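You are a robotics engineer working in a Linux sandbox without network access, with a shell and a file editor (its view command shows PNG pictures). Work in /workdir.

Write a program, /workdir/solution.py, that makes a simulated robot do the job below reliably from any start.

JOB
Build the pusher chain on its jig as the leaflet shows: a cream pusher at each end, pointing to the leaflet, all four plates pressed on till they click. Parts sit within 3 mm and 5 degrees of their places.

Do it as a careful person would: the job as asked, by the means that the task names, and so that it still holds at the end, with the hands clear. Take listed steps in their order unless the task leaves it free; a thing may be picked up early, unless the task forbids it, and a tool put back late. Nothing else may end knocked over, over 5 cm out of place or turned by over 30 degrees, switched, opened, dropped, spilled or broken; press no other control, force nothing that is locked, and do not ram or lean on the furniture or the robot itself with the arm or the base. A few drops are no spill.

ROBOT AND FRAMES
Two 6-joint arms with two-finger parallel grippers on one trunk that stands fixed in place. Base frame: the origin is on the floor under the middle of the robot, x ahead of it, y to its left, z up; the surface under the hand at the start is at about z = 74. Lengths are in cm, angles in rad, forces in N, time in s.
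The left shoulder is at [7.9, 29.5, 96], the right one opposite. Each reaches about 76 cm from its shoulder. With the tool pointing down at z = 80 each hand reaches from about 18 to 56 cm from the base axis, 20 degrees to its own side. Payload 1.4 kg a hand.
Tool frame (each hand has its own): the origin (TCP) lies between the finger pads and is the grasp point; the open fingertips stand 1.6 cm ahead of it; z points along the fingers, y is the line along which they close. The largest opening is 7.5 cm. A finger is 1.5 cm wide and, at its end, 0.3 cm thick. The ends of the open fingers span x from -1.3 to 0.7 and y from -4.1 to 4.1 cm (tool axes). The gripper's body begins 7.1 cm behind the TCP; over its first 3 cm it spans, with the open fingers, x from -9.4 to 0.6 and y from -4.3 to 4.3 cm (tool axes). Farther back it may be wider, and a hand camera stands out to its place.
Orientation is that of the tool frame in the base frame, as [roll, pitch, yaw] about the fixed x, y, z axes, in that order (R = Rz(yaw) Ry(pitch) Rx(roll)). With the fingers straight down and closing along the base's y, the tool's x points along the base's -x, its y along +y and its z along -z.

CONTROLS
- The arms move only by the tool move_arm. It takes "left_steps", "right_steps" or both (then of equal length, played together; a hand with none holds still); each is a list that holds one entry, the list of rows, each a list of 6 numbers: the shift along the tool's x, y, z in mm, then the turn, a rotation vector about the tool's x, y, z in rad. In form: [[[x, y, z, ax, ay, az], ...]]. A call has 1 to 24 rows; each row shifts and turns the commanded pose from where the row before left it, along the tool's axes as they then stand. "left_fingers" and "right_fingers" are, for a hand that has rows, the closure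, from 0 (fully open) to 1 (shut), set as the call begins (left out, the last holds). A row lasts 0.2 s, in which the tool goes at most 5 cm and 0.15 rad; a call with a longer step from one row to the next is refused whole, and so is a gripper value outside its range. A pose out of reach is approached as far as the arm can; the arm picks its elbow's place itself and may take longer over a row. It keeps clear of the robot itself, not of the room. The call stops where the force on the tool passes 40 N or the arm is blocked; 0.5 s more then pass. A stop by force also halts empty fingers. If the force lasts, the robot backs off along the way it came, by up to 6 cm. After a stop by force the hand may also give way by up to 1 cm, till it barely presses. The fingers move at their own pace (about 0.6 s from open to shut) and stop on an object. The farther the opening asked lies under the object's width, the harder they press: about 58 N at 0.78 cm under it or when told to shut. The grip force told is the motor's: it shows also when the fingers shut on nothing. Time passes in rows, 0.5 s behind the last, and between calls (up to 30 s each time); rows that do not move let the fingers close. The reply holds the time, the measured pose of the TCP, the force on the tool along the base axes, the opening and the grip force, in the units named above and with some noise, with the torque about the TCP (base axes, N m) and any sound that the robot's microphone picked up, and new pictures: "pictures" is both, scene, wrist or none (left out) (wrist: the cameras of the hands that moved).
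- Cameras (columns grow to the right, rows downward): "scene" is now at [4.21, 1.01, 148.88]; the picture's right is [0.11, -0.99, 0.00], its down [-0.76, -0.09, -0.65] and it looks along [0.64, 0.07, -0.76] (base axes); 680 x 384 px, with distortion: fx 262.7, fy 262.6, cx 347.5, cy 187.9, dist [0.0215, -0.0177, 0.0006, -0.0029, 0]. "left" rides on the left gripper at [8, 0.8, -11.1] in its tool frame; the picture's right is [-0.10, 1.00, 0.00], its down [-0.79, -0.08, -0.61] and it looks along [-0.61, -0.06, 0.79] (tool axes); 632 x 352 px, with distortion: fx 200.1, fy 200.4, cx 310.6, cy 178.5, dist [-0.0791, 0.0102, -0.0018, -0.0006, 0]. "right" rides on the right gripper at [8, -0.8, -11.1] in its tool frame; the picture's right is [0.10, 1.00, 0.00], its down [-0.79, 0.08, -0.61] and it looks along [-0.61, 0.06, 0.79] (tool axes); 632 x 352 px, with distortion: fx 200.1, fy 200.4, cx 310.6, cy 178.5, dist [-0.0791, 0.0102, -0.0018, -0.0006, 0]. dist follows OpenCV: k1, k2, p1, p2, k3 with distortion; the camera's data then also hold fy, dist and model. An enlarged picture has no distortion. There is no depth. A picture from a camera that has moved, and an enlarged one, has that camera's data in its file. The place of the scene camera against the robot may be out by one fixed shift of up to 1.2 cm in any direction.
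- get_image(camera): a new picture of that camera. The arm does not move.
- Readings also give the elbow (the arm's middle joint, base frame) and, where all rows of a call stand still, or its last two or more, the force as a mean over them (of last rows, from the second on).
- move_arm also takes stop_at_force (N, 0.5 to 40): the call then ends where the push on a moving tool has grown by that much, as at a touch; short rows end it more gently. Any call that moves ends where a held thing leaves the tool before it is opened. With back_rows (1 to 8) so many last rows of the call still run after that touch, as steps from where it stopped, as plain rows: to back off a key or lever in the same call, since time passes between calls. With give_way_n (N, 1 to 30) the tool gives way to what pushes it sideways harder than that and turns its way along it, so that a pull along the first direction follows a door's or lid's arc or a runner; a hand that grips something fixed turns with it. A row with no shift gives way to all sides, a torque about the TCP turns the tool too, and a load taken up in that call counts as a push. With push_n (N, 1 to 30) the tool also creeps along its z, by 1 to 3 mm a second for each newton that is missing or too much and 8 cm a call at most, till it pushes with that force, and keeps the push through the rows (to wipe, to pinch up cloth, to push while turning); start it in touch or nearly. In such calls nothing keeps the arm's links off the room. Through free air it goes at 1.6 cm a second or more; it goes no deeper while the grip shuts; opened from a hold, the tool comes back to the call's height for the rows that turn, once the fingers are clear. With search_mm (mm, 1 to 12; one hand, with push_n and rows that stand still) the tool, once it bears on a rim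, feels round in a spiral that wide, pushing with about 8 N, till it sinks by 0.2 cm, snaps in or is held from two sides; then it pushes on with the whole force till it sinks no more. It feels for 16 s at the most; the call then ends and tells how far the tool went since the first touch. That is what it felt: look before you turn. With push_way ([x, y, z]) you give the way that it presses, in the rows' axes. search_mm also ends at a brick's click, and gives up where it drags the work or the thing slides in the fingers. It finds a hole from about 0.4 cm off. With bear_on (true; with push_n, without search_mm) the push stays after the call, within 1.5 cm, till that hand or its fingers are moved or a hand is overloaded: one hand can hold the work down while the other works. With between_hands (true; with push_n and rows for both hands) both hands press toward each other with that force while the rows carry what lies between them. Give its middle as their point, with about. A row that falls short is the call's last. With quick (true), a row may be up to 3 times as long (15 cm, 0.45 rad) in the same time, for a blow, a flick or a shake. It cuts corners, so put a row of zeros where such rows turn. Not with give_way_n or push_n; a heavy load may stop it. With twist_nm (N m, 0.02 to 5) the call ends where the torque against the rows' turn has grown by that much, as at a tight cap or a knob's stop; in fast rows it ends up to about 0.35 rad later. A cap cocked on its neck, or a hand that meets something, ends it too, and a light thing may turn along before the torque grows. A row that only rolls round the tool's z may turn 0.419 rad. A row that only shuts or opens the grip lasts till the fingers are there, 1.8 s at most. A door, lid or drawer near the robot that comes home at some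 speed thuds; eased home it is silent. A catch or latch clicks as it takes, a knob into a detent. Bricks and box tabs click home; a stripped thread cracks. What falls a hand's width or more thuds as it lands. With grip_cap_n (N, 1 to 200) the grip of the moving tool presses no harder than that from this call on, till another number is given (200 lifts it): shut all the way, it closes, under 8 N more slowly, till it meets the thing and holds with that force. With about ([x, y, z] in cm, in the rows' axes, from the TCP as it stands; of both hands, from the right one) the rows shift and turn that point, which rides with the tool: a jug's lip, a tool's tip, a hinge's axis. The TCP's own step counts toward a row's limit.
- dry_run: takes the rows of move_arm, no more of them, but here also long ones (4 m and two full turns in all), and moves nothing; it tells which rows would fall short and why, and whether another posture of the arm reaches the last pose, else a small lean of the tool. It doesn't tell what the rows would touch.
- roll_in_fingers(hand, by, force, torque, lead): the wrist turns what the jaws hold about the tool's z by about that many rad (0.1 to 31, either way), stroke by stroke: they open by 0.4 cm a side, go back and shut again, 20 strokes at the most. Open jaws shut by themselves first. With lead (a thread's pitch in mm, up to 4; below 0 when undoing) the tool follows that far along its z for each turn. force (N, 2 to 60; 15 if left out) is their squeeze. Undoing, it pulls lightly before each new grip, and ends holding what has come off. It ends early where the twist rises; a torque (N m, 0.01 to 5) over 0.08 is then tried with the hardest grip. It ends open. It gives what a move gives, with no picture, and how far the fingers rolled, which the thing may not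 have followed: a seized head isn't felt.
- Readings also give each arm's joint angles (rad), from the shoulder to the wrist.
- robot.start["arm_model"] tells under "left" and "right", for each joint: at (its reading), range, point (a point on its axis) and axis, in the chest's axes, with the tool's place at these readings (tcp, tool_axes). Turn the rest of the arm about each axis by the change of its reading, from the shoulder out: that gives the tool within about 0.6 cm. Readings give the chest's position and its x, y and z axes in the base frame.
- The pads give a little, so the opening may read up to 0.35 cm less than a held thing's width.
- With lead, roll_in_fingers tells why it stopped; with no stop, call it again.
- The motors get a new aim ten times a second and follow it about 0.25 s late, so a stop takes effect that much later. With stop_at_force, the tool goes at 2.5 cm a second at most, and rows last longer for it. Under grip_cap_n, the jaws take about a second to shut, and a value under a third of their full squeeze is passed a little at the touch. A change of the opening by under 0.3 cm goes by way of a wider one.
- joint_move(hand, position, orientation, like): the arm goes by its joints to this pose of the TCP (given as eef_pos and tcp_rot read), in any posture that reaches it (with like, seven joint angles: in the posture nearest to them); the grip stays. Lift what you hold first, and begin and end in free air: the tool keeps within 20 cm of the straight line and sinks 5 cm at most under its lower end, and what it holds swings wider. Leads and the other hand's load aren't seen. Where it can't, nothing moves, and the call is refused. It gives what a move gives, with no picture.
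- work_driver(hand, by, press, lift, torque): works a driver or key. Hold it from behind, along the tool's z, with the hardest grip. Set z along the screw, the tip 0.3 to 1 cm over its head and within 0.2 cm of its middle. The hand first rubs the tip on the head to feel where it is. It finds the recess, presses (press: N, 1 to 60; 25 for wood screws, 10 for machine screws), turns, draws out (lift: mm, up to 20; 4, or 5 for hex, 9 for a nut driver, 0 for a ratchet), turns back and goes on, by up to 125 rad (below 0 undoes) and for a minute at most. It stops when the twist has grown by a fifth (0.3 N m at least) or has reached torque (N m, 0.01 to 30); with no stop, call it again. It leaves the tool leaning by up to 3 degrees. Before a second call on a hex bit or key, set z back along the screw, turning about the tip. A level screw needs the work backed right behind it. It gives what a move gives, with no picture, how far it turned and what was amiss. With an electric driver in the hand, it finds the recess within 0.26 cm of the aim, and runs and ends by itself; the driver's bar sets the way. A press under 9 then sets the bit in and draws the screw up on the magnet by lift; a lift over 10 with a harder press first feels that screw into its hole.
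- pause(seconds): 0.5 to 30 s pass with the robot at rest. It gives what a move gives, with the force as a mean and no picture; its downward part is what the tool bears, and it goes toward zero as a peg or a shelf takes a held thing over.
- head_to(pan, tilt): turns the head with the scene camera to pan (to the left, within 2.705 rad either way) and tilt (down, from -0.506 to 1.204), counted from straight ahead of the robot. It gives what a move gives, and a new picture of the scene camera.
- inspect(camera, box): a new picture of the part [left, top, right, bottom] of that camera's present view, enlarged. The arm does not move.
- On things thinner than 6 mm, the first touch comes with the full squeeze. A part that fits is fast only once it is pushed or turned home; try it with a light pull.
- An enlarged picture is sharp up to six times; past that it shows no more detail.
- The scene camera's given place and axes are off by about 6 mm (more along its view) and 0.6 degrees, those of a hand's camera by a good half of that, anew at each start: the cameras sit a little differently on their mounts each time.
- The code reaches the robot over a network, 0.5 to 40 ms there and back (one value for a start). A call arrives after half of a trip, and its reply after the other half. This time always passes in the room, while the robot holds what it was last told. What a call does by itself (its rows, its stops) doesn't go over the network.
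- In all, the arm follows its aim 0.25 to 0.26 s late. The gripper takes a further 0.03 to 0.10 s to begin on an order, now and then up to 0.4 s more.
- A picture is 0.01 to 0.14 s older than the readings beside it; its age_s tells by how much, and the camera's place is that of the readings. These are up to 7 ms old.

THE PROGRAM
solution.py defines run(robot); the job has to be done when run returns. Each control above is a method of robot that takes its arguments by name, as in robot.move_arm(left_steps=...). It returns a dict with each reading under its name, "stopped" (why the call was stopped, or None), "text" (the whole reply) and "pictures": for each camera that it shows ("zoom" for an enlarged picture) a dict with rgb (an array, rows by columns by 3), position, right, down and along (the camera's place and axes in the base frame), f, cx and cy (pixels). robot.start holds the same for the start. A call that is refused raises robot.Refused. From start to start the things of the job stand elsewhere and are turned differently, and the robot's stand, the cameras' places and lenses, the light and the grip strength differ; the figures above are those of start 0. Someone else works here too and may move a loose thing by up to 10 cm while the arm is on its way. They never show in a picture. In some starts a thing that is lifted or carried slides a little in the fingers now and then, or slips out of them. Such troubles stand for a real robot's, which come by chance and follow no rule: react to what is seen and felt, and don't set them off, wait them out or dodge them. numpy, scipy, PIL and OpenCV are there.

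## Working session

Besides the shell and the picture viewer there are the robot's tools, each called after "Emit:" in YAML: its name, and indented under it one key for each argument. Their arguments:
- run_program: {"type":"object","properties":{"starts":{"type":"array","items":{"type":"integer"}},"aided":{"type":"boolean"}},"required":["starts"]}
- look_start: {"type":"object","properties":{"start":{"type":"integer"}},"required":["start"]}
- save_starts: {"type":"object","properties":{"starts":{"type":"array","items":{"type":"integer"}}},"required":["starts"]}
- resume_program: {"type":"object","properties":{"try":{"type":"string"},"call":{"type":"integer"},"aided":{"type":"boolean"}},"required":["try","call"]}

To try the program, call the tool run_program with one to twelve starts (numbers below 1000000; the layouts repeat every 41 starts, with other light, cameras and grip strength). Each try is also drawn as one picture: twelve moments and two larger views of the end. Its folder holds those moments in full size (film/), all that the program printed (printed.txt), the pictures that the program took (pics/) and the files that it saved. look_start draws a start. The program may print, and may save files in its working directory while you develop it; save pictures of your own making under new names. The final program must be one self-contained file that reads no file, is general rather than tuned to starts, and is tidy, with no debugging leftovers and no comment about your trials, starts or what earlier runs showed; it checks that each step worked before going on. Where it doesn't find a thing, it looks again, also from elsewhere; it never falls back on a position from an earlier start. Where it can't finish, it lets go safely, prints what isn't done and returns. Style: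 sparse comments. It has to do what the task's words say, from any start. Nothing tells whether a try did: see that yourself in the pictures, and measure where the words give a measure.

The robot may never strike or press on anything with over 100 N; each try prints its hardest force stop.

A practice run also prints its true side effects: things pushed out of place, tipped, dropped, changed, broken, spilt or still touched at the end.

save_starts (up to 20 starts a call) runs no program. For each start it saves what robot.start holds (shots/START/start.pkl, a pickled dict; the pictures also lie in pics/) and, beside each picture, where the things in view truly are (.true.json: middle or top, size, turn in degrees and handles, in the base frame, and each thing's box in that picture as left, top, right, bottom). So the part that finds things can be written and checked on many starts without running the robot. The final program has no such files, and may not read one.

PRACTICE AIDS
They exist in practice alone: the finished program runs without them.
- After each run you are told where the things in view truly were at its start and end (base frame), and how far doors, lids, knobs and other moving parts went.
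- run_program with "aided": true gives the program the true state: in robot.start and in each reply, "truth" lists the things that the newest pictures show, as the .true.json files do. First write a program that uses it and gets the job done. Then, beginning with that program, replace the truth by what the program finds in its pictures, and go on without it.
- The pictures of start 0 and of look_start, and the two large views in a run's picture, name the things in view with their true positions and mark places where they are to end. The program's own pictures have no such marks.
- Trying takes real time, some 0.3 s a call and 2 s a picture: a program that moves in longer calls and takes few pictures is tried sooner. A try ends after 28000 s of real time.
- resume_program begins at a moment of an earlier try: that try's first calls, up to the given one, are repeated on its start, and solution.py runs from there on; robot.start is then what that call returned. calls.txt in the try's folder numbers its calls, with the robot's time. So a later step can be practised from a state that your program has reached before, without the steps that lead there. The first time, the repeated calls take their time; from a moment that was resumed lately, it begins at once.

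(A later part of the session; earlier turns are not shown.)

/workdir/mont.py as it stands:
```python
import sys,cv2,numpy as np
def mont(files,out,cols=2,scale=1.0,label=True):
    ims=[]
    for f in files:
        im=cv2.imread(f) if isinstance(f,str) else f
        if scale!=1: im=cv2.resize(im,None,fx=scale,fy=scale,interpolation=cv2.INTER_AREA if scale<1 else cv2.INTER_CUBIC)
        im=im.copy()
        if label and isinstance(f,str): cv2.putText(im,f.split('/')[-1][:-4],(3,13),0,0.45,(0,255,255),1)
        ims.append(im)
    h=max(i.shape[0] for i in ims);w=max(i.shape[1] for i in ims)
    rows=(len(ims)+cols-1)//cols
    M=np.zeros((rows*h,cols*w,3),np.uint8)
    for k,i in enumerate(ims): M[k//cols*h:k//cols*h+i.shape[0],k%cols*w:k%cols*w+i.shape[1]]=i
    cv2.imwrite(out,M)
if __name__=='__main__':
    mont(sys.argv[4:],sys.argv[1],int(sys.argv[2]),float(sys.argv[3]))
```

View /workdir/tmp/a.png

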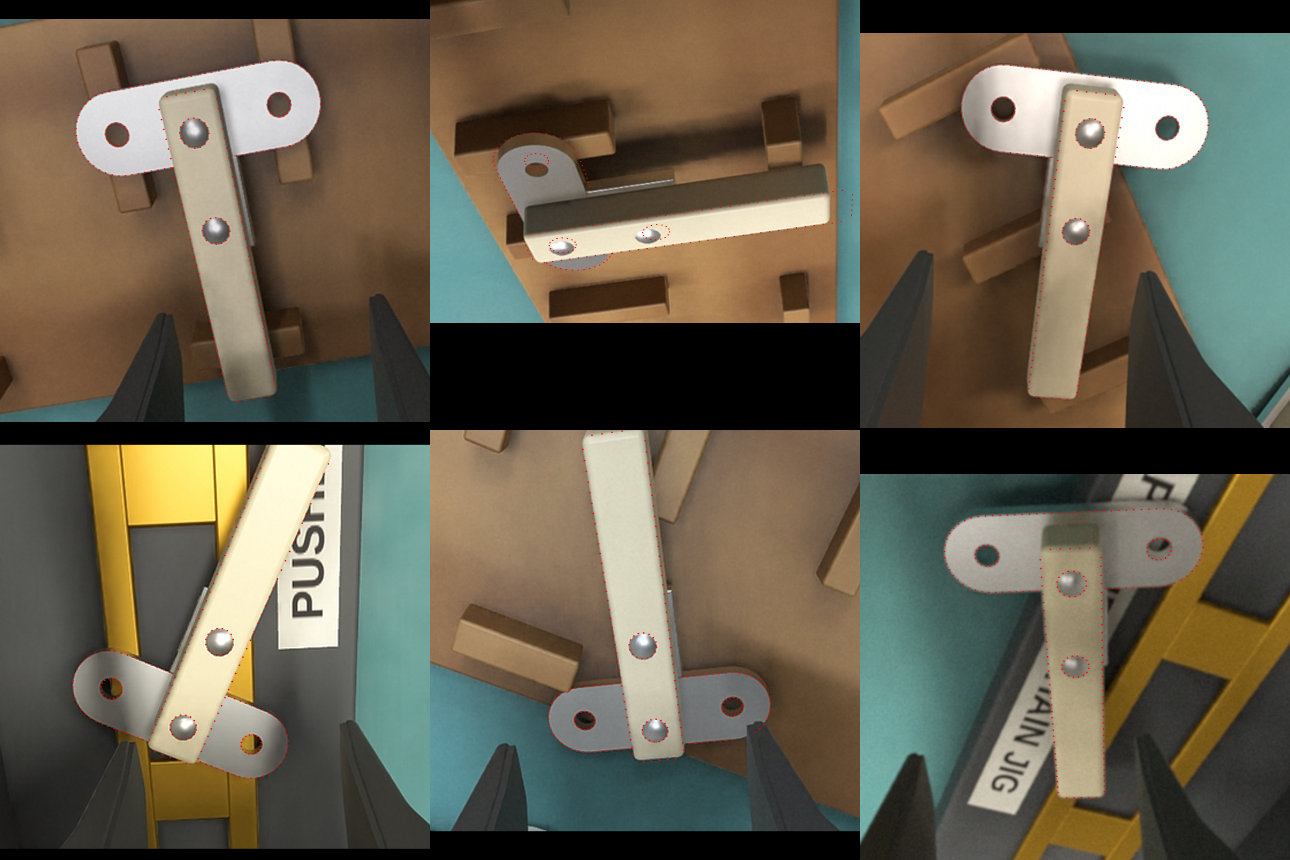

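```bash
cd /workdir && ls && wc -l src/*.py *.py
```

```text
bundle.py
dev.py
e1.py
e2.py
e3.py
e4.py
exp_base.py
exp_lib.py
fake.py
geo.py
jigs.pkl
kin.py
mont.py
pics
runs
shots
solution.py
src
start0
survey.py
t1.py
t2.py
t3.py
t4.py
t5.py
t6.py
t7.py
t8.py
t9.py
tmp
   96 src/a_geom.py
  128 src/b_shapes.py
   40 src/c_gripper.py
  166 src/d_fit.py
   35 bundle.py
   17 dev.py
   20 e1.py
   55 e2.py
   43 e3.py
   19 e4.py
   33 exp_base.py
   26 exp_lib.py
   11 fake.py
  101 geo.py
   25 kin.py
   16 mont.py
  103 solution.py
   17 survey.py
   25 t1.py
   22 t2.py
   17 t3.py
    8 t4.py
    9 t5.py
   20 t6.py
   16 t7.py
   16 t8.py
   15 t9.py
 1099 total
```

```bash
cd /workdir && cat src/a_geom.py src/b_shapes.py src/c_gripper.py src/d_fit.py
```

```text
"""Builds the pusher chain on its jig. Lengths are in cm, angles in rad."""
import functools
import itertools

import cv2
import numpy as np
from scipy.spatial import ConvexHull
from scipy.spatial.transform import Rotation

DEG = np.pi / 180
TABLE = 74.0
UP = np.array([0.0, 0.0, 1.0])
RNG = np.random.default_rng(0)


# ---------------------------------------------------------------- geometry

def rx(a):
    c, s = np.cos(a), np.sin(a)
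    return np.array([[1, 0, 0], [0, c, -s], [0, s, c]])


def ry(a):
    c, s = np.cos(a), np.sin(a)
    return np.array([[c, 0, s], [0, 1, 0], [-s, 0, c]])


def rz(a):
    c, s = np.cos(a), np.sin(a)
    return np.array([[c, -s, 0], [s, c, 0], [0, 0, 1]])


def rot(vector):
    return cv2.Rodrigues(np.array(vector, float))[0]


def rotvec(R):
    return Rotation.from_matrix(R).as_rotvec()


def pose(p=(0, 0, 0), R=np.eye(3)):
    X = np.eye(4)
    X[:3, :3], X[:3, 3] = R, p
    return X


def inv(X):
    return pose(-X[:3, :3].T @ X[:3, 3], X[:3, :3].T)


def apply(X, points):
    return np.asarray(points, float) @ X[:3, :3].T + X[:3, 3]


def unit(v):
    v = np.asarray(v, float)
    return v / np.maximum(np.linalg.norm(v, axis=-1, keepdims=True), 1e-9)


def shifted(X, d):
    return pose(X[:3, 3] + d, X[:3, :3])


def raised(X, height):
    return shifted(X, UP * height)


def moved(X, twist, pivot=None):
    """X shifted by twist[:3] and turned by twist[3:] about the pivot, in world axes."""
    pivot = X[:3, 3] if pivot is None else pivot
    R = rot(twist[3:])
    return pose(pivot + twist[:3] + R @ (X[:3, 3] - pivot), R @ X[:3, :3])


def twist_between(A, B, pivot=None):
    pivot = A[:3, 3] if pivot is None else pivot
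    D = B @ inv(A)
    return np.r_[apply(D, pivot) - pivot, rotvec(D[:3, :3])]


def distance(A, B):
    return np.linalg.norm(A[:3, 3] - B[:3, 3])


def tilt_of(X):
    return np.arccos(np.clip(X[2, 2], -1, 1))


def yaw_of(X):
    return np.arctan2(X[1, 0], X[0, 0])


def spread(xy, z, tilt, yaw):
    return np.diag(np.square([xy, xy, z, tilt * DEG, tilt * DEG, yaw * DEG]))


# ---------------------------------------------------------------- shapes

# An edge is sought as a fall of this mix of red, green and blue from inside to outside.
ANY, WARM, NEUTRAL, BRIGHT, BLUE, DARK = range(6)
CONTRAST = np.array([[0, 0, 0], [1, 0, -1], [1, -1, 0], [.5, .6, .5], [0, -1, 1], [-.5, -.6, -.5]], np.float32)


def rect(x0, x1, y0, y1):
    return np.array([[x0, y0], [x1, y0], [x1, y1], [x0, y1]], float)


def circle(x, y, r, n=24):
    a = np.arange(n) * 2 * np.pi / n
    return np.c_[x + r * np.cos(a), y + r * np.sin(a)]


def stadium(half, r, n=12):
    a = np.linspace(-np.pi / 2, np.pi / 2, n + 1)
    end = np.c_[half + r * np.cos(a), r * np.sin(a)]
    return np.r_[end, -end]


def lift_to(outline, z):
    return np.c_[outline, np.full(len(outline), z)]


class Solid:
    """A convex body."""

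    def __init__(self, points):
        self.points = np.array(points, float)
        self.planes = np.unique(ConvexHull(self.points).equations.round(6), axis=0)
        self.middle = (self.points.min(0) + self.points.max(0)) / 2
        self.radius = np.linalg.norm(self.points - self.middle, axis=1).max()

    def gap(self, points):
        """A lower bound of each point's distance, negative inside."""
        return (points @ self.planes[:, :3].T + self.planes[:, 3]).max(-1)

    def hides(self, points, eye, grow):
        rays = eye - points
        along = np.clip(((self.middle - points) * rays).sum(1) / (rays * rays).sum(1), 0, 1)
        near = np.linalg.norm(points + along[:, None] * rays - self.middle, axis=1) < self.radius + 2 * abs(grow)
        hidden = np.zeros(len(points), bool)
        if near.any():
            start = points[near] @ self.planes[:, :3].T + self.planes[:, 3] - grow
            rate = rays[near] @ self.planes[:, :3].T
            rate[np.abs(rate) < 1e-9] = 1e-9
            t = -start / rate
            hidden[near] = np.where(rate < 0, t, 0).max(1).clip(0) < np.where(rate > 0, t, 1).min(1).clip(max=1)
        return hidden


def prism(outline, z0, z1):
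    return Solid(np.r_[lift_to(outline, z0), lift_to(outline, z1)])


class Shape:
    """Convex bodies, with the edges that a camera can see of them."""

    def __init__(self, step):
        self.step, self.solids, self.rounds = step, [], []
        self.edges = np.zeros((0, 11))

    def body(self, outline, z0, z1):
        self.solids.append(prism(outline, z0, z1))

    def line(self, points, inward, contrast, rim=False, step=None):
        """Edge points along a polyline; a rim counts only where the body ends in the picture."""
        points = np.array(points, float)
        run = np.r_[0, np.linalg.norm(np.diff(points, axis=0), axis=1).cumsum()]
        n = max(2, round(run[-1] / (step or self.step)))
        s = (np.arange(n) + 0.5) * run[-1] / n
        at = np.stack([np.interp(s, run, c) for c in points.T], 1)
        tangent = unit(np.diff(points, axis=0))[np.searchsorted(run, s) - 1]
        self.edges = np.r_[self.edges, np.c_[at, tangent, inward(tangent), np.full(n, contrast), np.full(n, rim)]]

    def loop(self, outline, z, contrast, hole=False, rim=False, step=None):
        closed = lift_to(np.r_[outline, outline[:1]], z)
        runs = [closed[i:i + 2] for i in range(4)] if len(outline) == 4 else [closed]
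        for run in runs:
            if len(run) == 2:
                run = run + np.outer([1, -1], unit(run[1] - run[0])) * 0.12
            self.line(run, lambda t: np.cross(UP, t) * (-1 if hole else 1), contrast, rim, step)

    def foot(self, outline, z, contrast):
        closed = lift_to(np.r_[outline, outline[:1]], z)
        self.line(closed, lambda t: np.cross(UP, t) * 0.05 + UP, contrast)

    def round(self, x, y, r0, r1, z0, z1, contrast):
        self.rounds.append((x, y, r0, r1, z0, z1, contrast))

    def visible(self, eye):
        """Rows of point, tangent, inward direction and contrast, seen from the eye."""
        rows = [self.edges]
        for x, y, r0, r1, z0, z1, contrast in self.rounds:
            ahead = np.r_[eye[:2] - (x, y), 0]
            cosine = r0 / max(np.linalg.norm(ahead), r0)
            if cosine > 0.3:
                continue
            n = max(2, round((z1 - z0) / self.step))
            k = (np.arange(n)[:, None] + 0.5) / n
            for side in (1, -1):
                out = unit(ahead) * cosine + side * np.cross(UP, unit(ahead)) * np.sqrt(1 - cosine ** 2)
                a, b = (x, y, z0) + out * r0, (x, y, z1) + out * r1
                rows.append(np.c_[a + k * (b - a), np.tile(np.r_[unit(b - a), -out, contrast, 0], (n, 1))])
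        rows = np.concatenate(rows)
        rows = rows[(rows[:, 10] == 0) | (((eye - rows[:, :3]) * rows[:, 6:9]).sum(1) > 0)]
        return rows[~self.hides(rows[:, :3], eye, -0.012)]

    def hides(self, points, eye, grow):
        hidden = np.zeros(len(points), bool)
        for solid in self.solids:
            hidden |= solid.hides(points, eye, grow)
        return hidden

    def gap(self, points, within=2.0):
        least = np.full(len(points), within)
        for solid in self.solids:
            near = np.linalg.norm(points - solid.middle, axis=1) < solid.radius + within
            if near.any():
                least[near] = np.minimum(least[near], solid.gap(points[near]))
        return least

    def corners(self):
        return np.concatenate([s.points for s in self.solids])


TIP = 1.6
TIP_FRONT, TIP_BACK = 0.69, -0.49


def finger_section(z, gap):
    """Inner and outer y and the back edge's x of a finger at z along the tool."""
    outer = np.interp(-z, [-TIP, 1.17, 6.0], [0.265, 0.75, 2.75])
    return gap / 2 + 0.018 * (TIP - z), gap / 2 + outer, TIP_BACK - 0.82 * (TIP - z)


@functools.cache
def gripper(gap):
    """The gripper in its tool frame, with the finger edges that its own camera sees."""
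    shape = Shape(0.15)
    for s in (1, -1):
        def corner(z, outer, back):
            section = finger_section(z, gap)
            return np.array([section[2] if back else TIP_FRONT, s * section[outer], z])

        for ends in ((TIP, -1.17), (-1.17, -6.0), (-6.0, -7.5)):
            shape.solids.append(Solid([corner(*key) for key in itertools.product(ends, (0, 1), (0, 1))]))
        pad = np.array([0, -0.02 * s, 0])
        for a, b, inward in ((corner(1.2, 1, 0), corner(-0.75, 1, 0), (0, -s, 0)),
                             (corner(-1.55, 1, 0), corner(-3.6, 1, 0), (0, -s, 0)),
                             (corner(1.3, 0, 1) + pad, corner(-2, 0, 1), (0, s, 0)),
                             (corner(TIP, 0, 1) + (0.2, 0, 0), corner(TIP, 0, 0) - (0.25, 0, 0), (0, s, 0))):
            shape.line([a, b], lambda t: 0 * t + inward, DARK)
        end = [[TIP_FRONT, s * (gap / 2 + y), TIP] for y in (0.1, 0.16)]
        shape.line(end, lambda t: 0 * t + (-1, 0, -1), DARK, step=0.01)
    shape.solids.append(prism(rect(-9.4, 0.8, -4.4, 4.4), -15, -7.1))
    return shape


def own_fingers(gap):
    """The gripper's edges alone, so that no finger hides them."""
    shape = Shape(0.15)
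    shape.edges = gripper(gap).edges
    return shape


# ---------------------------------------------------------------- fitting shapes to pictures

class View:
    """A picture with its camera's pose X; blockers are (shape, pose) pairs that ride with the camera."""

    def __init__(self, picture, X=None):
        self.rgb = picture["rgb"]
        self.image = cv2.GaussianBlur(self.rgb.astype(np.float32), (0, 0), 0.7)
        self.size = np.array(self.rgb.shape[1::-1])
        self.focal = np.array([picture["f"], picture.get("fy", picture["f"])])
        self.centre = np.array([picture["cx"], picture["cy"]])
        self.dist = np.array(picture.get("dist", np.zeros(5)), float)
        axes = Rotation.from_matrix(np.c_[picture["right"], picture["down"], picture["along"]]).as_matrix()
        self.told = pose(picture["position"], axes)
        self.X = self.told if X is None else X
        self.blockers = []

    def project(self, points):
        c = apply(inv(self.X), np.atleast_2d(points))
        x, y = (c[:, :2] / np.maximum(c[:, 2:], 1e-3)).T
        k1, k2, p1, p2, k3 = self.dist
        r2 = np.minimum(x * x + y * y, 6.0)
        radial = 1 + r2 * (k1 + r2 * (k2 + r2 * k3))
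        u = x * radial + 2 * p1 * x * y + p2 * (r2 + 2 * x * x)
        v = y * radial + 2 * p2 * x * y + p1 * (r2 + 2 * y * y)
        return np.c_[u, v] * self.focal + self.centre

    def on_plane(self, pixels, z):
        K = np.array([[self.focal[0], 0, self.centre[0]], [0, self.focal[1], self.centre[1]], [0, 0, 1]])
        flat = cv2.undistortPoints(np.array(pixels, float).reshape(-1, 1, 2), K, self.dist).reshape(-1, 2)
        rays = np.c_[flat, np.ones(len(flat))] @ self.X[:3, :3].T
        return self.X[:3, 3] + rays * (z - self.X[2, 3]) / np.minimum(rays[:, 2:], -0.05)

    def scale(self, point):
        return self.focal[0] / max(apply(inv(self.X), point)[2], 1.0)

    def shows(self, points, others=(), border=3):
        uv = self.project(points)
        seen = ((uv > border) & (uv < self.size - 1 - border)).all(1)
        for shape, X in [*others, *((s, self.X @ B) for s, B in self.blockers)]:
            back = inv(X)
            seen[seen] = ~shape.hides(apply(back, points[seen]), apply(back, self.X[:3, 3]), 0.05)
        return seen

    def sample(self, uv):
        uv = uv.astype(np.float32)
        return cv2.remap(self.image, uv[..., 0], uv[..., 1], cv2.INTER_LINEAR, borderMode=cv2.BORDER_REPLICATE)


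class Probe:
    """Edge strength across a shape's projected edges, and how each edge moves with the shape's pose."""

    def __init__(self, view, shape, X, pivot, reach, others):
        rows = shape.visible(apply(inv(X), view.X[:3, 3]))
        self.total = len(rows)
        self.rows = rows = rows[view.shows(apply(X, rows[:, :3]), others)]
        self.reach, self.count = reach, len(rows)
        self.points = points = apply(X, rows[:, :3])
        if not self.count:
            return
        self.uv = uv = view.project(points)
        slope = np.stack([view.project(points + d * 1e-3) - uv for d in np.eye(3)], 2) / 1e-3
        tangent = unit(np.einsum("nij,nj->ni", slope, rows[:, 3:6] @ X[:3, :3].T))
        inward = np.einsum("nij,nj->ni", slope, rows[:, 6:9] @ X[:3, :3].T)
        normal = tangent[:, ::-1] * (1, -1)
        self.normal = normal = normal * np.where((normal * inward).sum(1) > 0, -1, 1)[:, None]
        shift = np.einsum("ni,nij->nj", normal, slope)
        self.J = np.c_[shift, np.cross(points - pivot, shift)]
        grid = uv[:, None] + np.arange(-reach - 1, reach + 2)[None, :, None] * normal[:, None]
        before, after = view.sample(grid - tangent[:, None]), view.sample(grid + tangent[:, None])
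        colour = (before + after + view.sample(grid)) / 3
        fall = colour[:, :-2] - colour[:, 2:]
        mix = CONTRAST[rows[:, 9].astype(int)]
        free = (rows[:, 9] == ANY)[:, None]
        across = np.where(free, np.linalg.norm(fall, axis=2), np.einsum("nsc,nc->ns", fall, mix).clip(0))
        lengthwise = np.linalg.norm(after - before, axis=2)[:, 1:-1]
        self.rise = across / np.sqrt(colour[:, 1:-1].mean(2) / 100 + 0.15)
        self.strength = self.rise ** 2 / (self.rise ** 2 + 10.0 ** 2)
        self.strength *= across ** 2 / (across ** 2 + 2 * lengthwise ** 2 + 1e-3)

    def peaks(self, most=4):
        """Offsets in pixels and strengths of the best edges across each point."""
        left, mid, right = self.rise[:, :-2], self.rise[:, 1:-1], self.rise[:, 2:]
        worth = np.where((mid >= left) & (mid > right), self.strength[:, 1:-1] * (1 + mid / 300), 0)
        offset = np.arange(1 - self.reach, self.reach) + 0.5 * (left - right) / np.minimum(left - 2 * mid + right, -1e-6)
        best = np.argsort(-worth, axis=1)[:, :most]
        return np.take_along_axis(offset, best, 1), np.take_along_axis(worth, best, 1).clip(max=1)


class Fit:
    def __init__(self, X, score=0.0, count=0, info=np.zeros((6, 6)), share=0.0):
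        self.X, self.score, self.count, self.info, self.share = X, score, count, info, share


def search(probes, mean, cov):
    """The twist that lays most edge points on edges, by ever narrower random sampling."""
    prior, centre, width = np.linalg.inv(cov), mean, cov
    for blur in (3.0, 2.0, 1.5, 1.0, 0.7):
        tries = np.r_[[centre], RNG.multivariate_normal(centre, width, 500, method="eigh")]
        worth = -0.01 * np.einsum("ki,ij,kj->k", tries - mean, prior, tries - mean) / 6
        for p in probes:
            keep = slice(None, None, 1 + p.count // 200)
            sigma = blur * max(1, p.reach / 16)
            table = cv2.GaussianBlur(p.strength[keep].astype(np.float32), (0, 1), sigma, sigmaY=0.01) * np.sqrt(sigma)
            at = np.rint(tries @ p.J[keep].T).astype(int) + p.reach
            inside = (at >= 0) & (at <= 2 * p.reach)
            worth += (table[np.arange(len(table)), at.clip(0, 2 * p.reach)] * inside).mean(1) / len(probes)
        elite = tries[np.argsort(-worth)[:25]]
        centre, width = elite[0], np.cov(elite.T) + cov * 2e-3
    return centre


def settle(probes, mean, cov, start, widths):
    """Robust least squares on the nearest edges; the last unknowns are each picture's edge bloom."""
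    n = len(probes)
    J = np.concatenate([np.c_[p.J, np.tile(np.eye(n)[i], (p.count, 1))] for i, p in enumerate(probes)])
    offset, worth = (np.concatenate(a) for a in zip(*(p.peaks() for p in probes)))
    prior = np.eye(6 + n) / 0.3 ** 2
    prior[:6, :6] = np.linalg.inv(cov)
    mean, x = np.r_[mean, np.zeros(n)], np.r_[start, np.zeros(n)]
    for width in widths:
        miss = offset - (J @ x)[:, None]
        pull = worth ** 2 * np.exp(-0.5 * (miss / width) ** 2)
        total = pull.sum(1) + 1e-9
        weight = total / (total + 0.15) / max(0.7, width) ** 2
        data = J.T @ (J * weight[:, None])
        x = x + np.linalg.solve(data + prior, J.T @ (weight * (pull * miss).sum(1) / total) + prior @ (mean - x))
    support = (worth * np.exp(-0.5 * ((offset - (J @ x)[:, None]) / 0.9) ** 2)).max(1)
    bloom = data[6:, 6:] + prior[6:, 6:]
    return x[:6], data[:6, :6] - data[:6, 6:] @ np.linalg.solve(bloom, data[6:, :6]), support


def fit(shape, X, views, cov, others=(), pivot=None, start=None, rounds=2):
    """The pose near X (within cov, about the pivot) at which the shape matches the views."""
    pivot = X[:3, 3] if pivot is None else pivot
    now, width = X if start is None else start, cov
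    for turn in range(rounds + 2):
        wide = turn < rounds
        here = apply(now @ inv(X), pivot)
        extent = np.linalg.norm(apply(now, shape.edges[:, :3]) - here, axis=1).mean()
        slack = np.sqrt(np.diag(width)[:3].max() + np.diag(width)[3:].max() * extent ** 2)
        probes = [Probe(v, shape, now, here, int(np.clip(2.2 * slack * v.scale(here), 5, 48)) if wide else 5, others)
                  for v in views]
        total = sum(p.total for p in probes)
        probes = [p for p in probes if p.count >= 8]
        if not probes:
            return Fit(X)
        mean = twist_between(now, X, here)
        if wide:
            guess = search(probes, np.zeros(6), width)
            step, info, support = settle(probes, mean, cov, guess, (2.5, 2, 1.5, 1.5))
            width = width * 0.15
        else:
            step, info, support = settle(probes, mean, cov, np.zeros(6), (1.5, 1, 0.8, 0.6, 0.6, 0.6))
        now = moved(now, step, here)
    result = Fit(now, support.mean(), len(support), info, len(support) / total)
    result.support, result.probes = support, probes
    return result


def register(view, shape, X, cov, pivot, others=(), rounds=2):
    """Moves the view's camera so that the shape, known to be at X, matches the picture."""
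    found = fit(shape, X, [view], cov, others, pivot, rounds=rounds)
    return X @ inv(found.X) @ view.X, found
```

```bash
cd /workdir && cat kin.py exp_base.py exp_lib.py dev.py geo.py
```

```text
SIGN={'left':-1.,'right':1.}
QLO=np.array([-2.5,-1.5,0.43,-1.53,0.1,-2.05]);QHI=np.array([3.,2.05,3.0,1.53,3.05,2.05])
def Ry(a): c,s=np.cos(a),np.sin(a);return np.array([[c,0,s],[0,1,0],[-s,0,c]])
def Rx(a): c,s=np.cos(a),np.sin(a);return np.array([[1,0,0],[0,c,-s],[0,s,c]])
def Rz(a): c,s=np.cos(a),np.sin(a);return np.array([[c,-s,0],[s,c,0],[0,0,1]])
def fk(side,q,full=False):
    s=SIGN[side];R=Rz(s*q[0]);p=np.array([6.,-30*s,96.]);P=[p];A=[np.array([0,0,s])]
    p=p+R@[2.,0,0];P.append(p);A.append(R[:,1]);R=R@Ry(q[1])
    p=p+R@[0,0,26.4];P.append(p);A.append(R[:,1]);R=R@Ry(q[2])
    p=p+R@[-6.,0,24.5];P.append(p);A.append(R[:,1]);R=R@Ry(q[3])
    p=p+R@[0,0,7.4];P.append(p);A.append(s*R[:,0]);R=R@Rx(s*(q[4]-np.pi/2))
    P.append(p);A.append(s*R[:,2]);R=R@Rz(s*q[5]);p=p+R@[4.4,0,16.63]
    if full: return p,R,np.array(P),np.array(A)
    return p,R
def ik(side,p,R):
    s=SIGN[side];W=p-R@[4.4,0,16.63]-[6.,-30*s,96.]
    yaw=np.arctan2(W[1],W[0]);M=Rz(-yaw)@R
    b=-np.arcsin(np.clip(M[1,2],-1,1));pitch=np.arctan2(M[0,2],M[2,2])%(2*np.pi);roll=np.arctan2(M[1,0],M[1,1])
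    r=np.hypot(W[0],W[1])-2-7.4*np.sin(pitch);h=W[2]-7.4*np.cos(pitch)
    l1,l2,o=26.4,np.hypot(24.5,6),np.arctan2(6,24.5)
    c=(r*r+h*h-l1*l1-l2*l2)/(2*l1*l2)
    e=np.arccos(np.clip(c,-1,1)) if c<1 else -np.sqrt(2*(c-1))
    ee=max(e,0);q2=np.arctan2(r,h)-np.arctan2(l2*np.sin(ee),l1+l2*np.cos(ee))
    return np.array([s*yaw,q2,e+o,pitch-q2-ee-o,np.pi/2+s*b,s*roll])
def margin(q): return min((q-QLO).min(),(QHI-q).min())
import numpy as np, cv2, pickle, time
from scipy.spatial.transform import Rotation as Rot
np.set_printoptions(precision=3,suppress=True,linewidth=200)
def rpy(a): return Rot.from_euler('xyz',a).as_matrix()
def rv(v): return Rot.from_rotvec(v).as_matrix()
def logR(R): return Rot.from_matrix(R).as_rotvec()
DOWN=np.diag([-1.,1,-1])
def Rz(a): return rv([0,0,a])
LOG=[]
class Hand:
    def __init__(s,robot,side):
        s.robot=robot;s.side=side;s.take(robot.start);s.cp=s.p.copy();s.cR=s.R.copy()
    def take(s,r):
        s.r=r;s.p=np.array(r[s.side+'_eef_pos']);s.R=rpy(r[s.side+'_tcp_rot']);s.q=np.array(r[s.side+'_joint angles']);s.F=np.array(r[s.side+'_wrist_force']);s.gap=r[s.side+'_finger_gap']
    def rows(s,p,R,step=3.,astep=0.12,n=None):
        p=np.array(p,float);w=logR(s.cR.T@R)
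        n=n or max(1,int(np.ceil(max(np.linalg.norm(p-s.cp)/step,np.linalg.norm(w)/astep))))
        out=[];Rk=s.cR
        for k in range(n):
            out.append([*(Rk.T@(p-s.cp)/n*10),*(w/n)]);Rk=Rk@rv(w/n)
        return [[float(x) for x in r] for r in out]
    def go(s,p,R=None,fingers=None,step=3.,still=0,n=None,**kw):
        R=s.cR if R is None else R
        rows=s.rows(p,R,step,n=n)+[[0.]*6]*still
        for i in range(0,len(rows),24):
            a={s.side+'_steps':[rows[i:i+24]]}
            if fingers is not None:a[s.side+'_fingers']=fingers
            r=s.robot.move_arm(**a,**kw);s.take(r)
            if r['stopped']:print('STOP',r['stopped']);break
        s.cp=np.array(p,float);s.cR=R
        return r
    def show(s,tag=''):
        print(tag,'t',s.r['t'],'cmd',s.cp,'err',s.p-s.cp,'rot',np.degrees(logR(s.R@s.cR.T)),'F',s.F,'q',s.q,'gap',s.gap)
def tool(yaw,pitch,roll=0): return Rz(np.radians(yaw))@Rx(np.radians(roll))@DOWN@Ry(np.radians(pitch))
def goq(H,p,R,**kw):
    q0=ik(H.side,H.cp,H.cR);q1=ik(H.side,np.array(p,float),R)
    assert margin(q1)>0,(p,q1)
    n=max(2,int(max(np.linalg.norm(H.cp-p)/2.5,np.abs(q1-q0).max()/0.08,np.linalg.norm(logR(H.cR.T@R))/0.09))+1)
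    rows=[];cp,cR=H.cp,H.cR
    for k in range(1,n+1):
        pk,Rk=fk(H.side,q0+(q1-q0)*k/n)
        rows.append([float(x) for x in (*(cR.T@(pk-cp)*10),*logR(cR.T@Rk))]);cp,cR=pk,Rk
    rows+=[[0.]*6]*2
    for i in range(0,len(rows),24):
        a={H.side+'_steps':[rows[i:i+24]]}
        if 'fingers' in kw:a[H.side+'_fingers']=kw['fingers']
        r=H.robot.move_arm(**a);H.take(r)
        if r['stopped'] or 'reach' in r['text']:print('STOP',r['text'])
    H.cp,H.cR=cp,cR;H.qc=q1
def snap(H,tag,target=None,half=4.,cam=None):
    cam=cam or H.side
    r=H.robot.get_image(camera=cam);P=r['pictures'][cam]
    e=dict(tag=tag,side=H.side,r={k:v for k,v in H.r.items() if k not in('pictures','truth')},qc=H.qc,pic=P)
    if target is not None:
        v=np.array(target)-P['position'];c=np.array([v@P['right'],v@P['down'],v@P['along']])
        n=c[:2]/c[2];r2=n@n;n=n*(1+P['dist'][0]*r2+P['dist'][1]*r2*r2);u=n*P['f']+[P['cx'],P['cy']];h=half/c[2]*P['f']
        b=[max(0,u[0]-h),max(0,u[1]-h*.56),min(632,u[0]+h),min(352,u[1]+h*.56)]
        e['zoom']=H.robot.inspect(camera=cam,box=[int(x) for x in b])['pictures']['zoom']
    LOG.append(e)
import pickle,glob,time,sys,os
for f in sorted(glob.glob('/workdir/src/*.py')):
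    exec(compile(open(f).read(),f,'exec'))
from mont import mont
np.set_printoptions(precision=3,suppress=True,linewidth=200)
STARTS=[0,1,2,4,5,6,7,10,11,13,15,16,17,18]
def data(s): return pickle.load(open(glob.glob(f'/workdir/runs/00[78]_start{s}/log.pkl')[0],'rb'))
def draw(view,items,k=1,im=None,others=()):
    if im is None: im=cv2.resize(view.rgb[:,:,::-1],None,fx=k,fy=k,interpolation=cv2.INTER_CUBIC)
    for shape,X,*col in items:
        rows=shape.visible(apply(inv(X),view.X[:3,3]));P=apply(X,rows[:,:3]);P=P[view.shows(P,others)]
        for u in view.project(P): cv2.circle(im,tuple(np.rint(((u+.5)*k-.5)*8).astype(int)),6,col[0] if col else (0,0,255),-1,cv2.LINE_AA,3)
    return im
def crop(im,view,c,half,k=1,size=300):
    u=(view.project(c)[0]+.5)*k-.5;h=half*view.scale(c)*k
    return cv2.warpAffine(im,np.array([[size/2/h,0,size/2-u[0]*size/2/h],[0,size/2/h,size/2-u[1]*size/2/h]]),(size,size),flags=cv2.INTER_LINEAR)
def text(im,s,y=14): cv2.putText(im,s,(3,y),0,.45,(0,0,0),3);cv2.putText(im,s,(3,y),0,.45,(0,255,255),1);return im
G0=dict(bx0=-16.2,bx1=19.8,by0=-4.0,by1=6.6,bz=1.2,fx0=-14.1,fx1=17.8,fy=1.67,fz=1.5,px=2.77,py=0.97,lx0=-3.7,lx1=7.3,ly0=-3.6,ly1=-2.2,
 kx0=-14.2,kx1=17.8,ky0=-18.4,ky1=-9.0,kz=0.6,sx0=-15.2,sx1=18.8,sy0=-3.0,sy1=5.6,sr=0.55,tx0=-13.0,tx1=16.6,ty=-10.1,sz=0.03,fyc=0.)
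def fixture(g):
    g=type('G',(),g);S=Shape(0.5)
    base=rect(g.bx0,g.bx1,g.by0,g.by1);S.body(base,0,g.bz);S.loop(base,g.bz,NEUTRAL,rim=True,step=1.);S.foot(base,0,NEUTRAL) if 0 else None
    S.body(rect(-13.2,16.8,4.8,5.8),1.2,3.6)
    xs=[g.fx0]+[c+s*g.px for c in (-10.8,-3.6,3.6,10.8) for s in(-1,1)]+[g.fx1]
    for a,b in zip(xs[::2],xs[1::2]):S.body(rect(a,b,-g.py,g.py),g.bz,g.fz)
    for s in(-1,1):S.body(rect(g.fx0,g.fx1,*sorted((s*g.py,s*g.fy))),g.bz,g.fz)
    S.loop(rect(g.fx0,g.fx1,-g.fy,g.fy),g.fz,WARM,rim=True)
    for c in (-10.8,-3.6,3.6,10.8):S.loop(rect(c-g.px,c+g.px,-g.py,g.py),g.fz,WARM,hole=True,rim=True,step=.3)
    S.loop(rect(g.lx0,g.lx1,g.ly0,g.ly1),g.bz,BRIGHT,step=.4)
    k=rect(g.kx0,g.kx1,g.ky0,g.ky1);S.body(k,0,g.kz);S.loop(k,g.kz,WARM,rim=True,step=.6)
    S.body(circle(16.2,0,.35,10),1.5,4)
    for x in (g.sx0,g.sx1):
        for y in (g.sy0,g.sy1):S.loop(circle(x,y,g.sr),g.bz+g.sz,BRIGHT,step=.3)
    for x in (g.tx0,g.tx1):S.loop(circle(x,g.ty,g.sr),g.kz+g.sz,ANY,step=.3)
    return S
F0=dict(x1=0.62,x0=-0.55,tz=1.6,t0=0.22,t1=0.55,z1=-0.5,t2=2.2,slope=1.0,div=0.035,xs=0.0,g0=0.0)
def fingers(g,gap):
    g=type('G',(),g);S=Shape(0.2)
    for s in(1,-1):
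        inner=lambda z:s*(gap/2+g.g0+g.div*(g.tz-z))
        out=lambda z,t:s*(gap/2+g.g0+t)
        back=lambda z:g.x0-g.slope*(g.tz-z)
        def ring(z,t):return [[g.x1,inner(z),z],[g.x1,out(z,t),z],[back(z),inner(z),z],[back(z),out(z,t),z]]
        S.solids+=[Solid(ring(g.tz,g.t0)+ring(g.z1,g.t1)),Solid(ring(g.z1,g.t1)+ring(-6,g.t2))]
        A=np.array([g.x1,out(g.tz,g.t0),g.tz]);B=np.array([g.x1,out(0,g.t1),g.z1]);C=np.array([g.x1,out(0,g.t2),-6])
        lerp=lambda a,b,u,v:[a+(b-a)*u,a+(b-a)*v]
        S.line(lerp(A,B,.1,.9),lambda t:t*0+[0,-s,0],DARK);S.line(lerp(B,C,.08,.6),lambda t:t*0+[0,-s,0],DARK)
        D=np.array([g.x0,inner(g.tz)+s*g.d0,g.tz]);E=np.array([back(-2),inner(-2),-2]);F=np.array([g.x1,inner(g.tz),g.fz]);D2=np.array([-.6,inner(g.tz),g.tz])
        S.line(lerp(D,E,.08,1),lambda t:t*0+[0,s,0],DARK)
        S.line(lerp(D,F,.2,.8),lambda t:t*0+[0,0,-1],DARK,step=.12)
        S.line(lerp(F,A,.25,.75),lambda t:t*0+[-1,0,-1],DARK,step=.03)
    return S
def toolpose(e):
    r=e['r'];s=e['side'];return pose(r[s+'_eef_pos'],Rotation.from_euler('xyz',r[s+'_tcp_rot']).as_matrix())
F0=dict(x1=0.65,x0=-0.6,tz=1.6,t0=0.28,t1=0.74,z1=-1.04,t2=2.78,slope=1.0,div=0.05,cx=0.68,cz=1.58,g0=0.0,d0=0.0,ex=-0.6,fz=1.6)
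def fingers(g,gap):
    g=type('G',(),g);S=Shape(0.15)
    for s in(1,-1):
        inner=lambda z:s*(gap/2+g.g0+g.div*(g.tz-z))
        out=lambda z,t:s*(gap/2+g.g0+t)
        back=lambda z:g.x0-g.slope*(g.tz-z)
        A=np.array([g.x1,out(g.tz,g.t0),1.6]);B=np.array([g.x1,out(0,g.t1),g.z1]);C=np.array([g.x1,out(0,g.t2),-6])
        lerp=lambda a,b,u,v:[a+(b-a)*u,a+(b-a)*v]
        S.line(lerp(A,B,.15,.85),lambda t:t*0+[0,-s,0],DARK);S.line(lerp(B,C,.08,.5),lambda t:t*0+[0,-s,0],DARK)
        D=np.array([g.x0,inner(g.tz)+s*g.d0,g.tz]);E=np.array([back(-2),inner(-2),-2]);F=np.array([g.x1,inner(g.tz),g.fz]);D2=np.array([-.6,inner(g.tz),g.tz])
        S.line(lerp(D,E,.08,1),lambda t:t*0+[0,s,0],DARK)
        S.line(lerp(D2,F,.2,.8),lambda t:t*0+[0,s,0],DARK,step=.12)
        S.line([[g.cx,out(0,.11),g.cz],[g.cx,out(0,.16),g.cz]],lambda t:t*0+[-1,0,-1],DARK,step=.01)
    return S
MOUNT={s:pose([8.04,k*.82,-11.1],Rotation.from_matrix([[-.0972*k,-.788,-.608],[.995,-.0775*k,-.0585*k],[0,-.611,.792]]).as_matrix()) for s,k in(('left',1),('right',-1))}
def fixture(g):
    g=type('G',(),g);S=Shape(0.5)
    base=rect(g.bx0,g.bx1,g.by0,g.by1);S.body(base,0,g.bz);S.loop(base,g.bz,NEUTRAL,rim=True,step=1.)
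    S.body(rect(-13.2,16.8,4.8,5.8),1.2,3.6)
    xs=[g.fx0]+[c+s*g.px for c in (-10.8,-3.6,3.6,10.8) for s in(-1,1)]+[g.fx1]
    for a,b in zip(xs[::2],xs[1::2]):S.body(rect(a,b,-g.py,g.py),g.bz,g.fz)
    for s in(-1,1):S.body(rect(g.fx0,g.fx1,*sorted((s*g.py,s*g.fy))),g.bz,g.fz)
    S.loop(rect(g.fx0,g.fx1,-g.fy,g.fy),g.fz,WARM,rim=True)
    for c in (-10.8,-3.6,3.6,10.8):S.loop(rect(c-g.px,c+g.px,-g.py,g.py),g.fz,WARM,hole=True,rim=True,step=.3)
    S.loop(rect(g.lx0,g.lx1,g.ly0,g.ly1),g.bz+g.lz,BRIGHT,step=.4)
    k=rect(g.kx0,g.kx1,g.ky0,g.ky1);S.body(k,0,g.kz);S.loop(k,g.kz,WARM,rim=True,step=.6)
    S.foot(k,0,WARM)
    S.body(circle(16.2,0,.35,10),1.5,4)
    for x in (g.sx0,g.sx1):
        for y in (g.sy0,g.sy1):S.loop(circle(x,y,g.sr),g.bz+g.sz,BRIGHT,step=.3)
    for x in (g.tx0,g.tx1):S.loop(circle(x,g.ty,g.sr),g.kz+g.sz,ANY,step=.3)
    return S
G0['lz']=0.
def handview(e,key='pic'):
    V=View(e[key]);gap=round(e['r'][e['side']+'_finger_gap'],1);V.blockers=[(gripper(gap),inv(MOUNT[e['side']]))];return V
P0=dict(r=.9,half=1.8,hr=.25,t=.3,pr=.35,sh=2.15,tr=.24,tz=2.5,er=.12,ez=2.8,ih=.39,iz=1.8,ir=.9,rr=.8,bw=.5,b0=-.5,b1=6.5,bz=1.3,vr=.3,v0=0.,v1=2.0,tw=.6,t1=2.8)
def plate(g,S=None):
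    g=type('G',(),g);S=S or Shape(0.15);o=stadium(g.half,g.r);S.body(stadium(g.half,g.r,6),0,g.t);S.loop(o,g.t,ANY)
    for x in(-1.8,1.8):S.loop(circle(x,0,g.hr),g.t,ANY,hole=True,step=.1)
    return S
def pin(S,g,x,z=0):
    S.body(circle(x,0,g.pr,12),z+.3,z+g.sh);S.body(circle(x,0,g.tr,10),z+g.sh,z+g.tz+.1)
    S.round(x,0,g.pr,g.pr,z+.4,z+g.sh-.05,ANY);S.round(x,0,g.tr,g.tr,z+g.sh+.03,z+g.tz,ANY);S.round(x,0,g.tr,g.er,z+g.tz,z+g.ez,ANY)
    S.loop(circle(x,0,g.pr),z+g.sh,ANY,step=.12);S.loop(circle(x,0,g.er),z+g.ez,ANY,step=.09);S.loop(circle(x,0,g.pr+.003),z+.3,ANY,step=.12)
def pinlink(g):
    g=type('G',(),g);S=Shape(0.15);S.body(stadium(g.half,g.r,6),0,g.t);S.loop(stadium(g.half,g.r),g.t,ANY)
    for x in(-1.8,1.8):pin(S,g,x)
    return S
def inner(g):
    g=type('G',(),g);S=Shape(0.15);o=stadium(g.half,g.ir)
    S.body(stadium(g.half,g.ir,6),0,.3);S.body(stadium(g.half,g.ir,6),g.iz-.3,g.iz);S.loop(o,g.iz,ANY);S.foot(o,0,BLUE)
    for x in(-1.8,1.8):
        S.loop(circle(x,0,g.ih),g.iz,BRIGHT,hole=True,step=.1);S.body(circle(x,0,g.rr,12),.3,g.iz-.3);S.round(x,0,g.rr,g.rr,.35,g.iz-.35,BLUE)
    return S
def pusher(g):
    S=plate(g);g=type('G',(),g);b=rect(-g.bw,g.bw,g.b0,g.b1);S.body(b,.3,g.bz);S.loop(b,g.bz,BRIGHT,step=.2);S.body(rect(-g.tw,g.tw,.5,g.t1),0,.3)
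    for y in(g.v0,g.v1):S.loop(circle(0,y,g.vr),g.bz,ANY,step=.12)
    return S
BUILD={'pin link':pinlink,'inner link':inner,'plain plate':plate,'pusher plate':pusher}
def truepose(t):
    off={'pin link':[0,0,1.4],'inner link':[0,0,.9],'plain plate':[0,0,.15],'pusher plate':[0,2.8,.65]}[t['name']];R=rz(t['yaw']*DEG)
    return pose(np.array(t['centre'])-R@off,R)
P0.update(pr=.39,tr=.248,tz=2.42,er=.133,ez=2.81,ih=.405,iz=1.79,rr=.86,bw=.56,b0=-.58,b1=6.5,bz=1.3,vr=.3)
```

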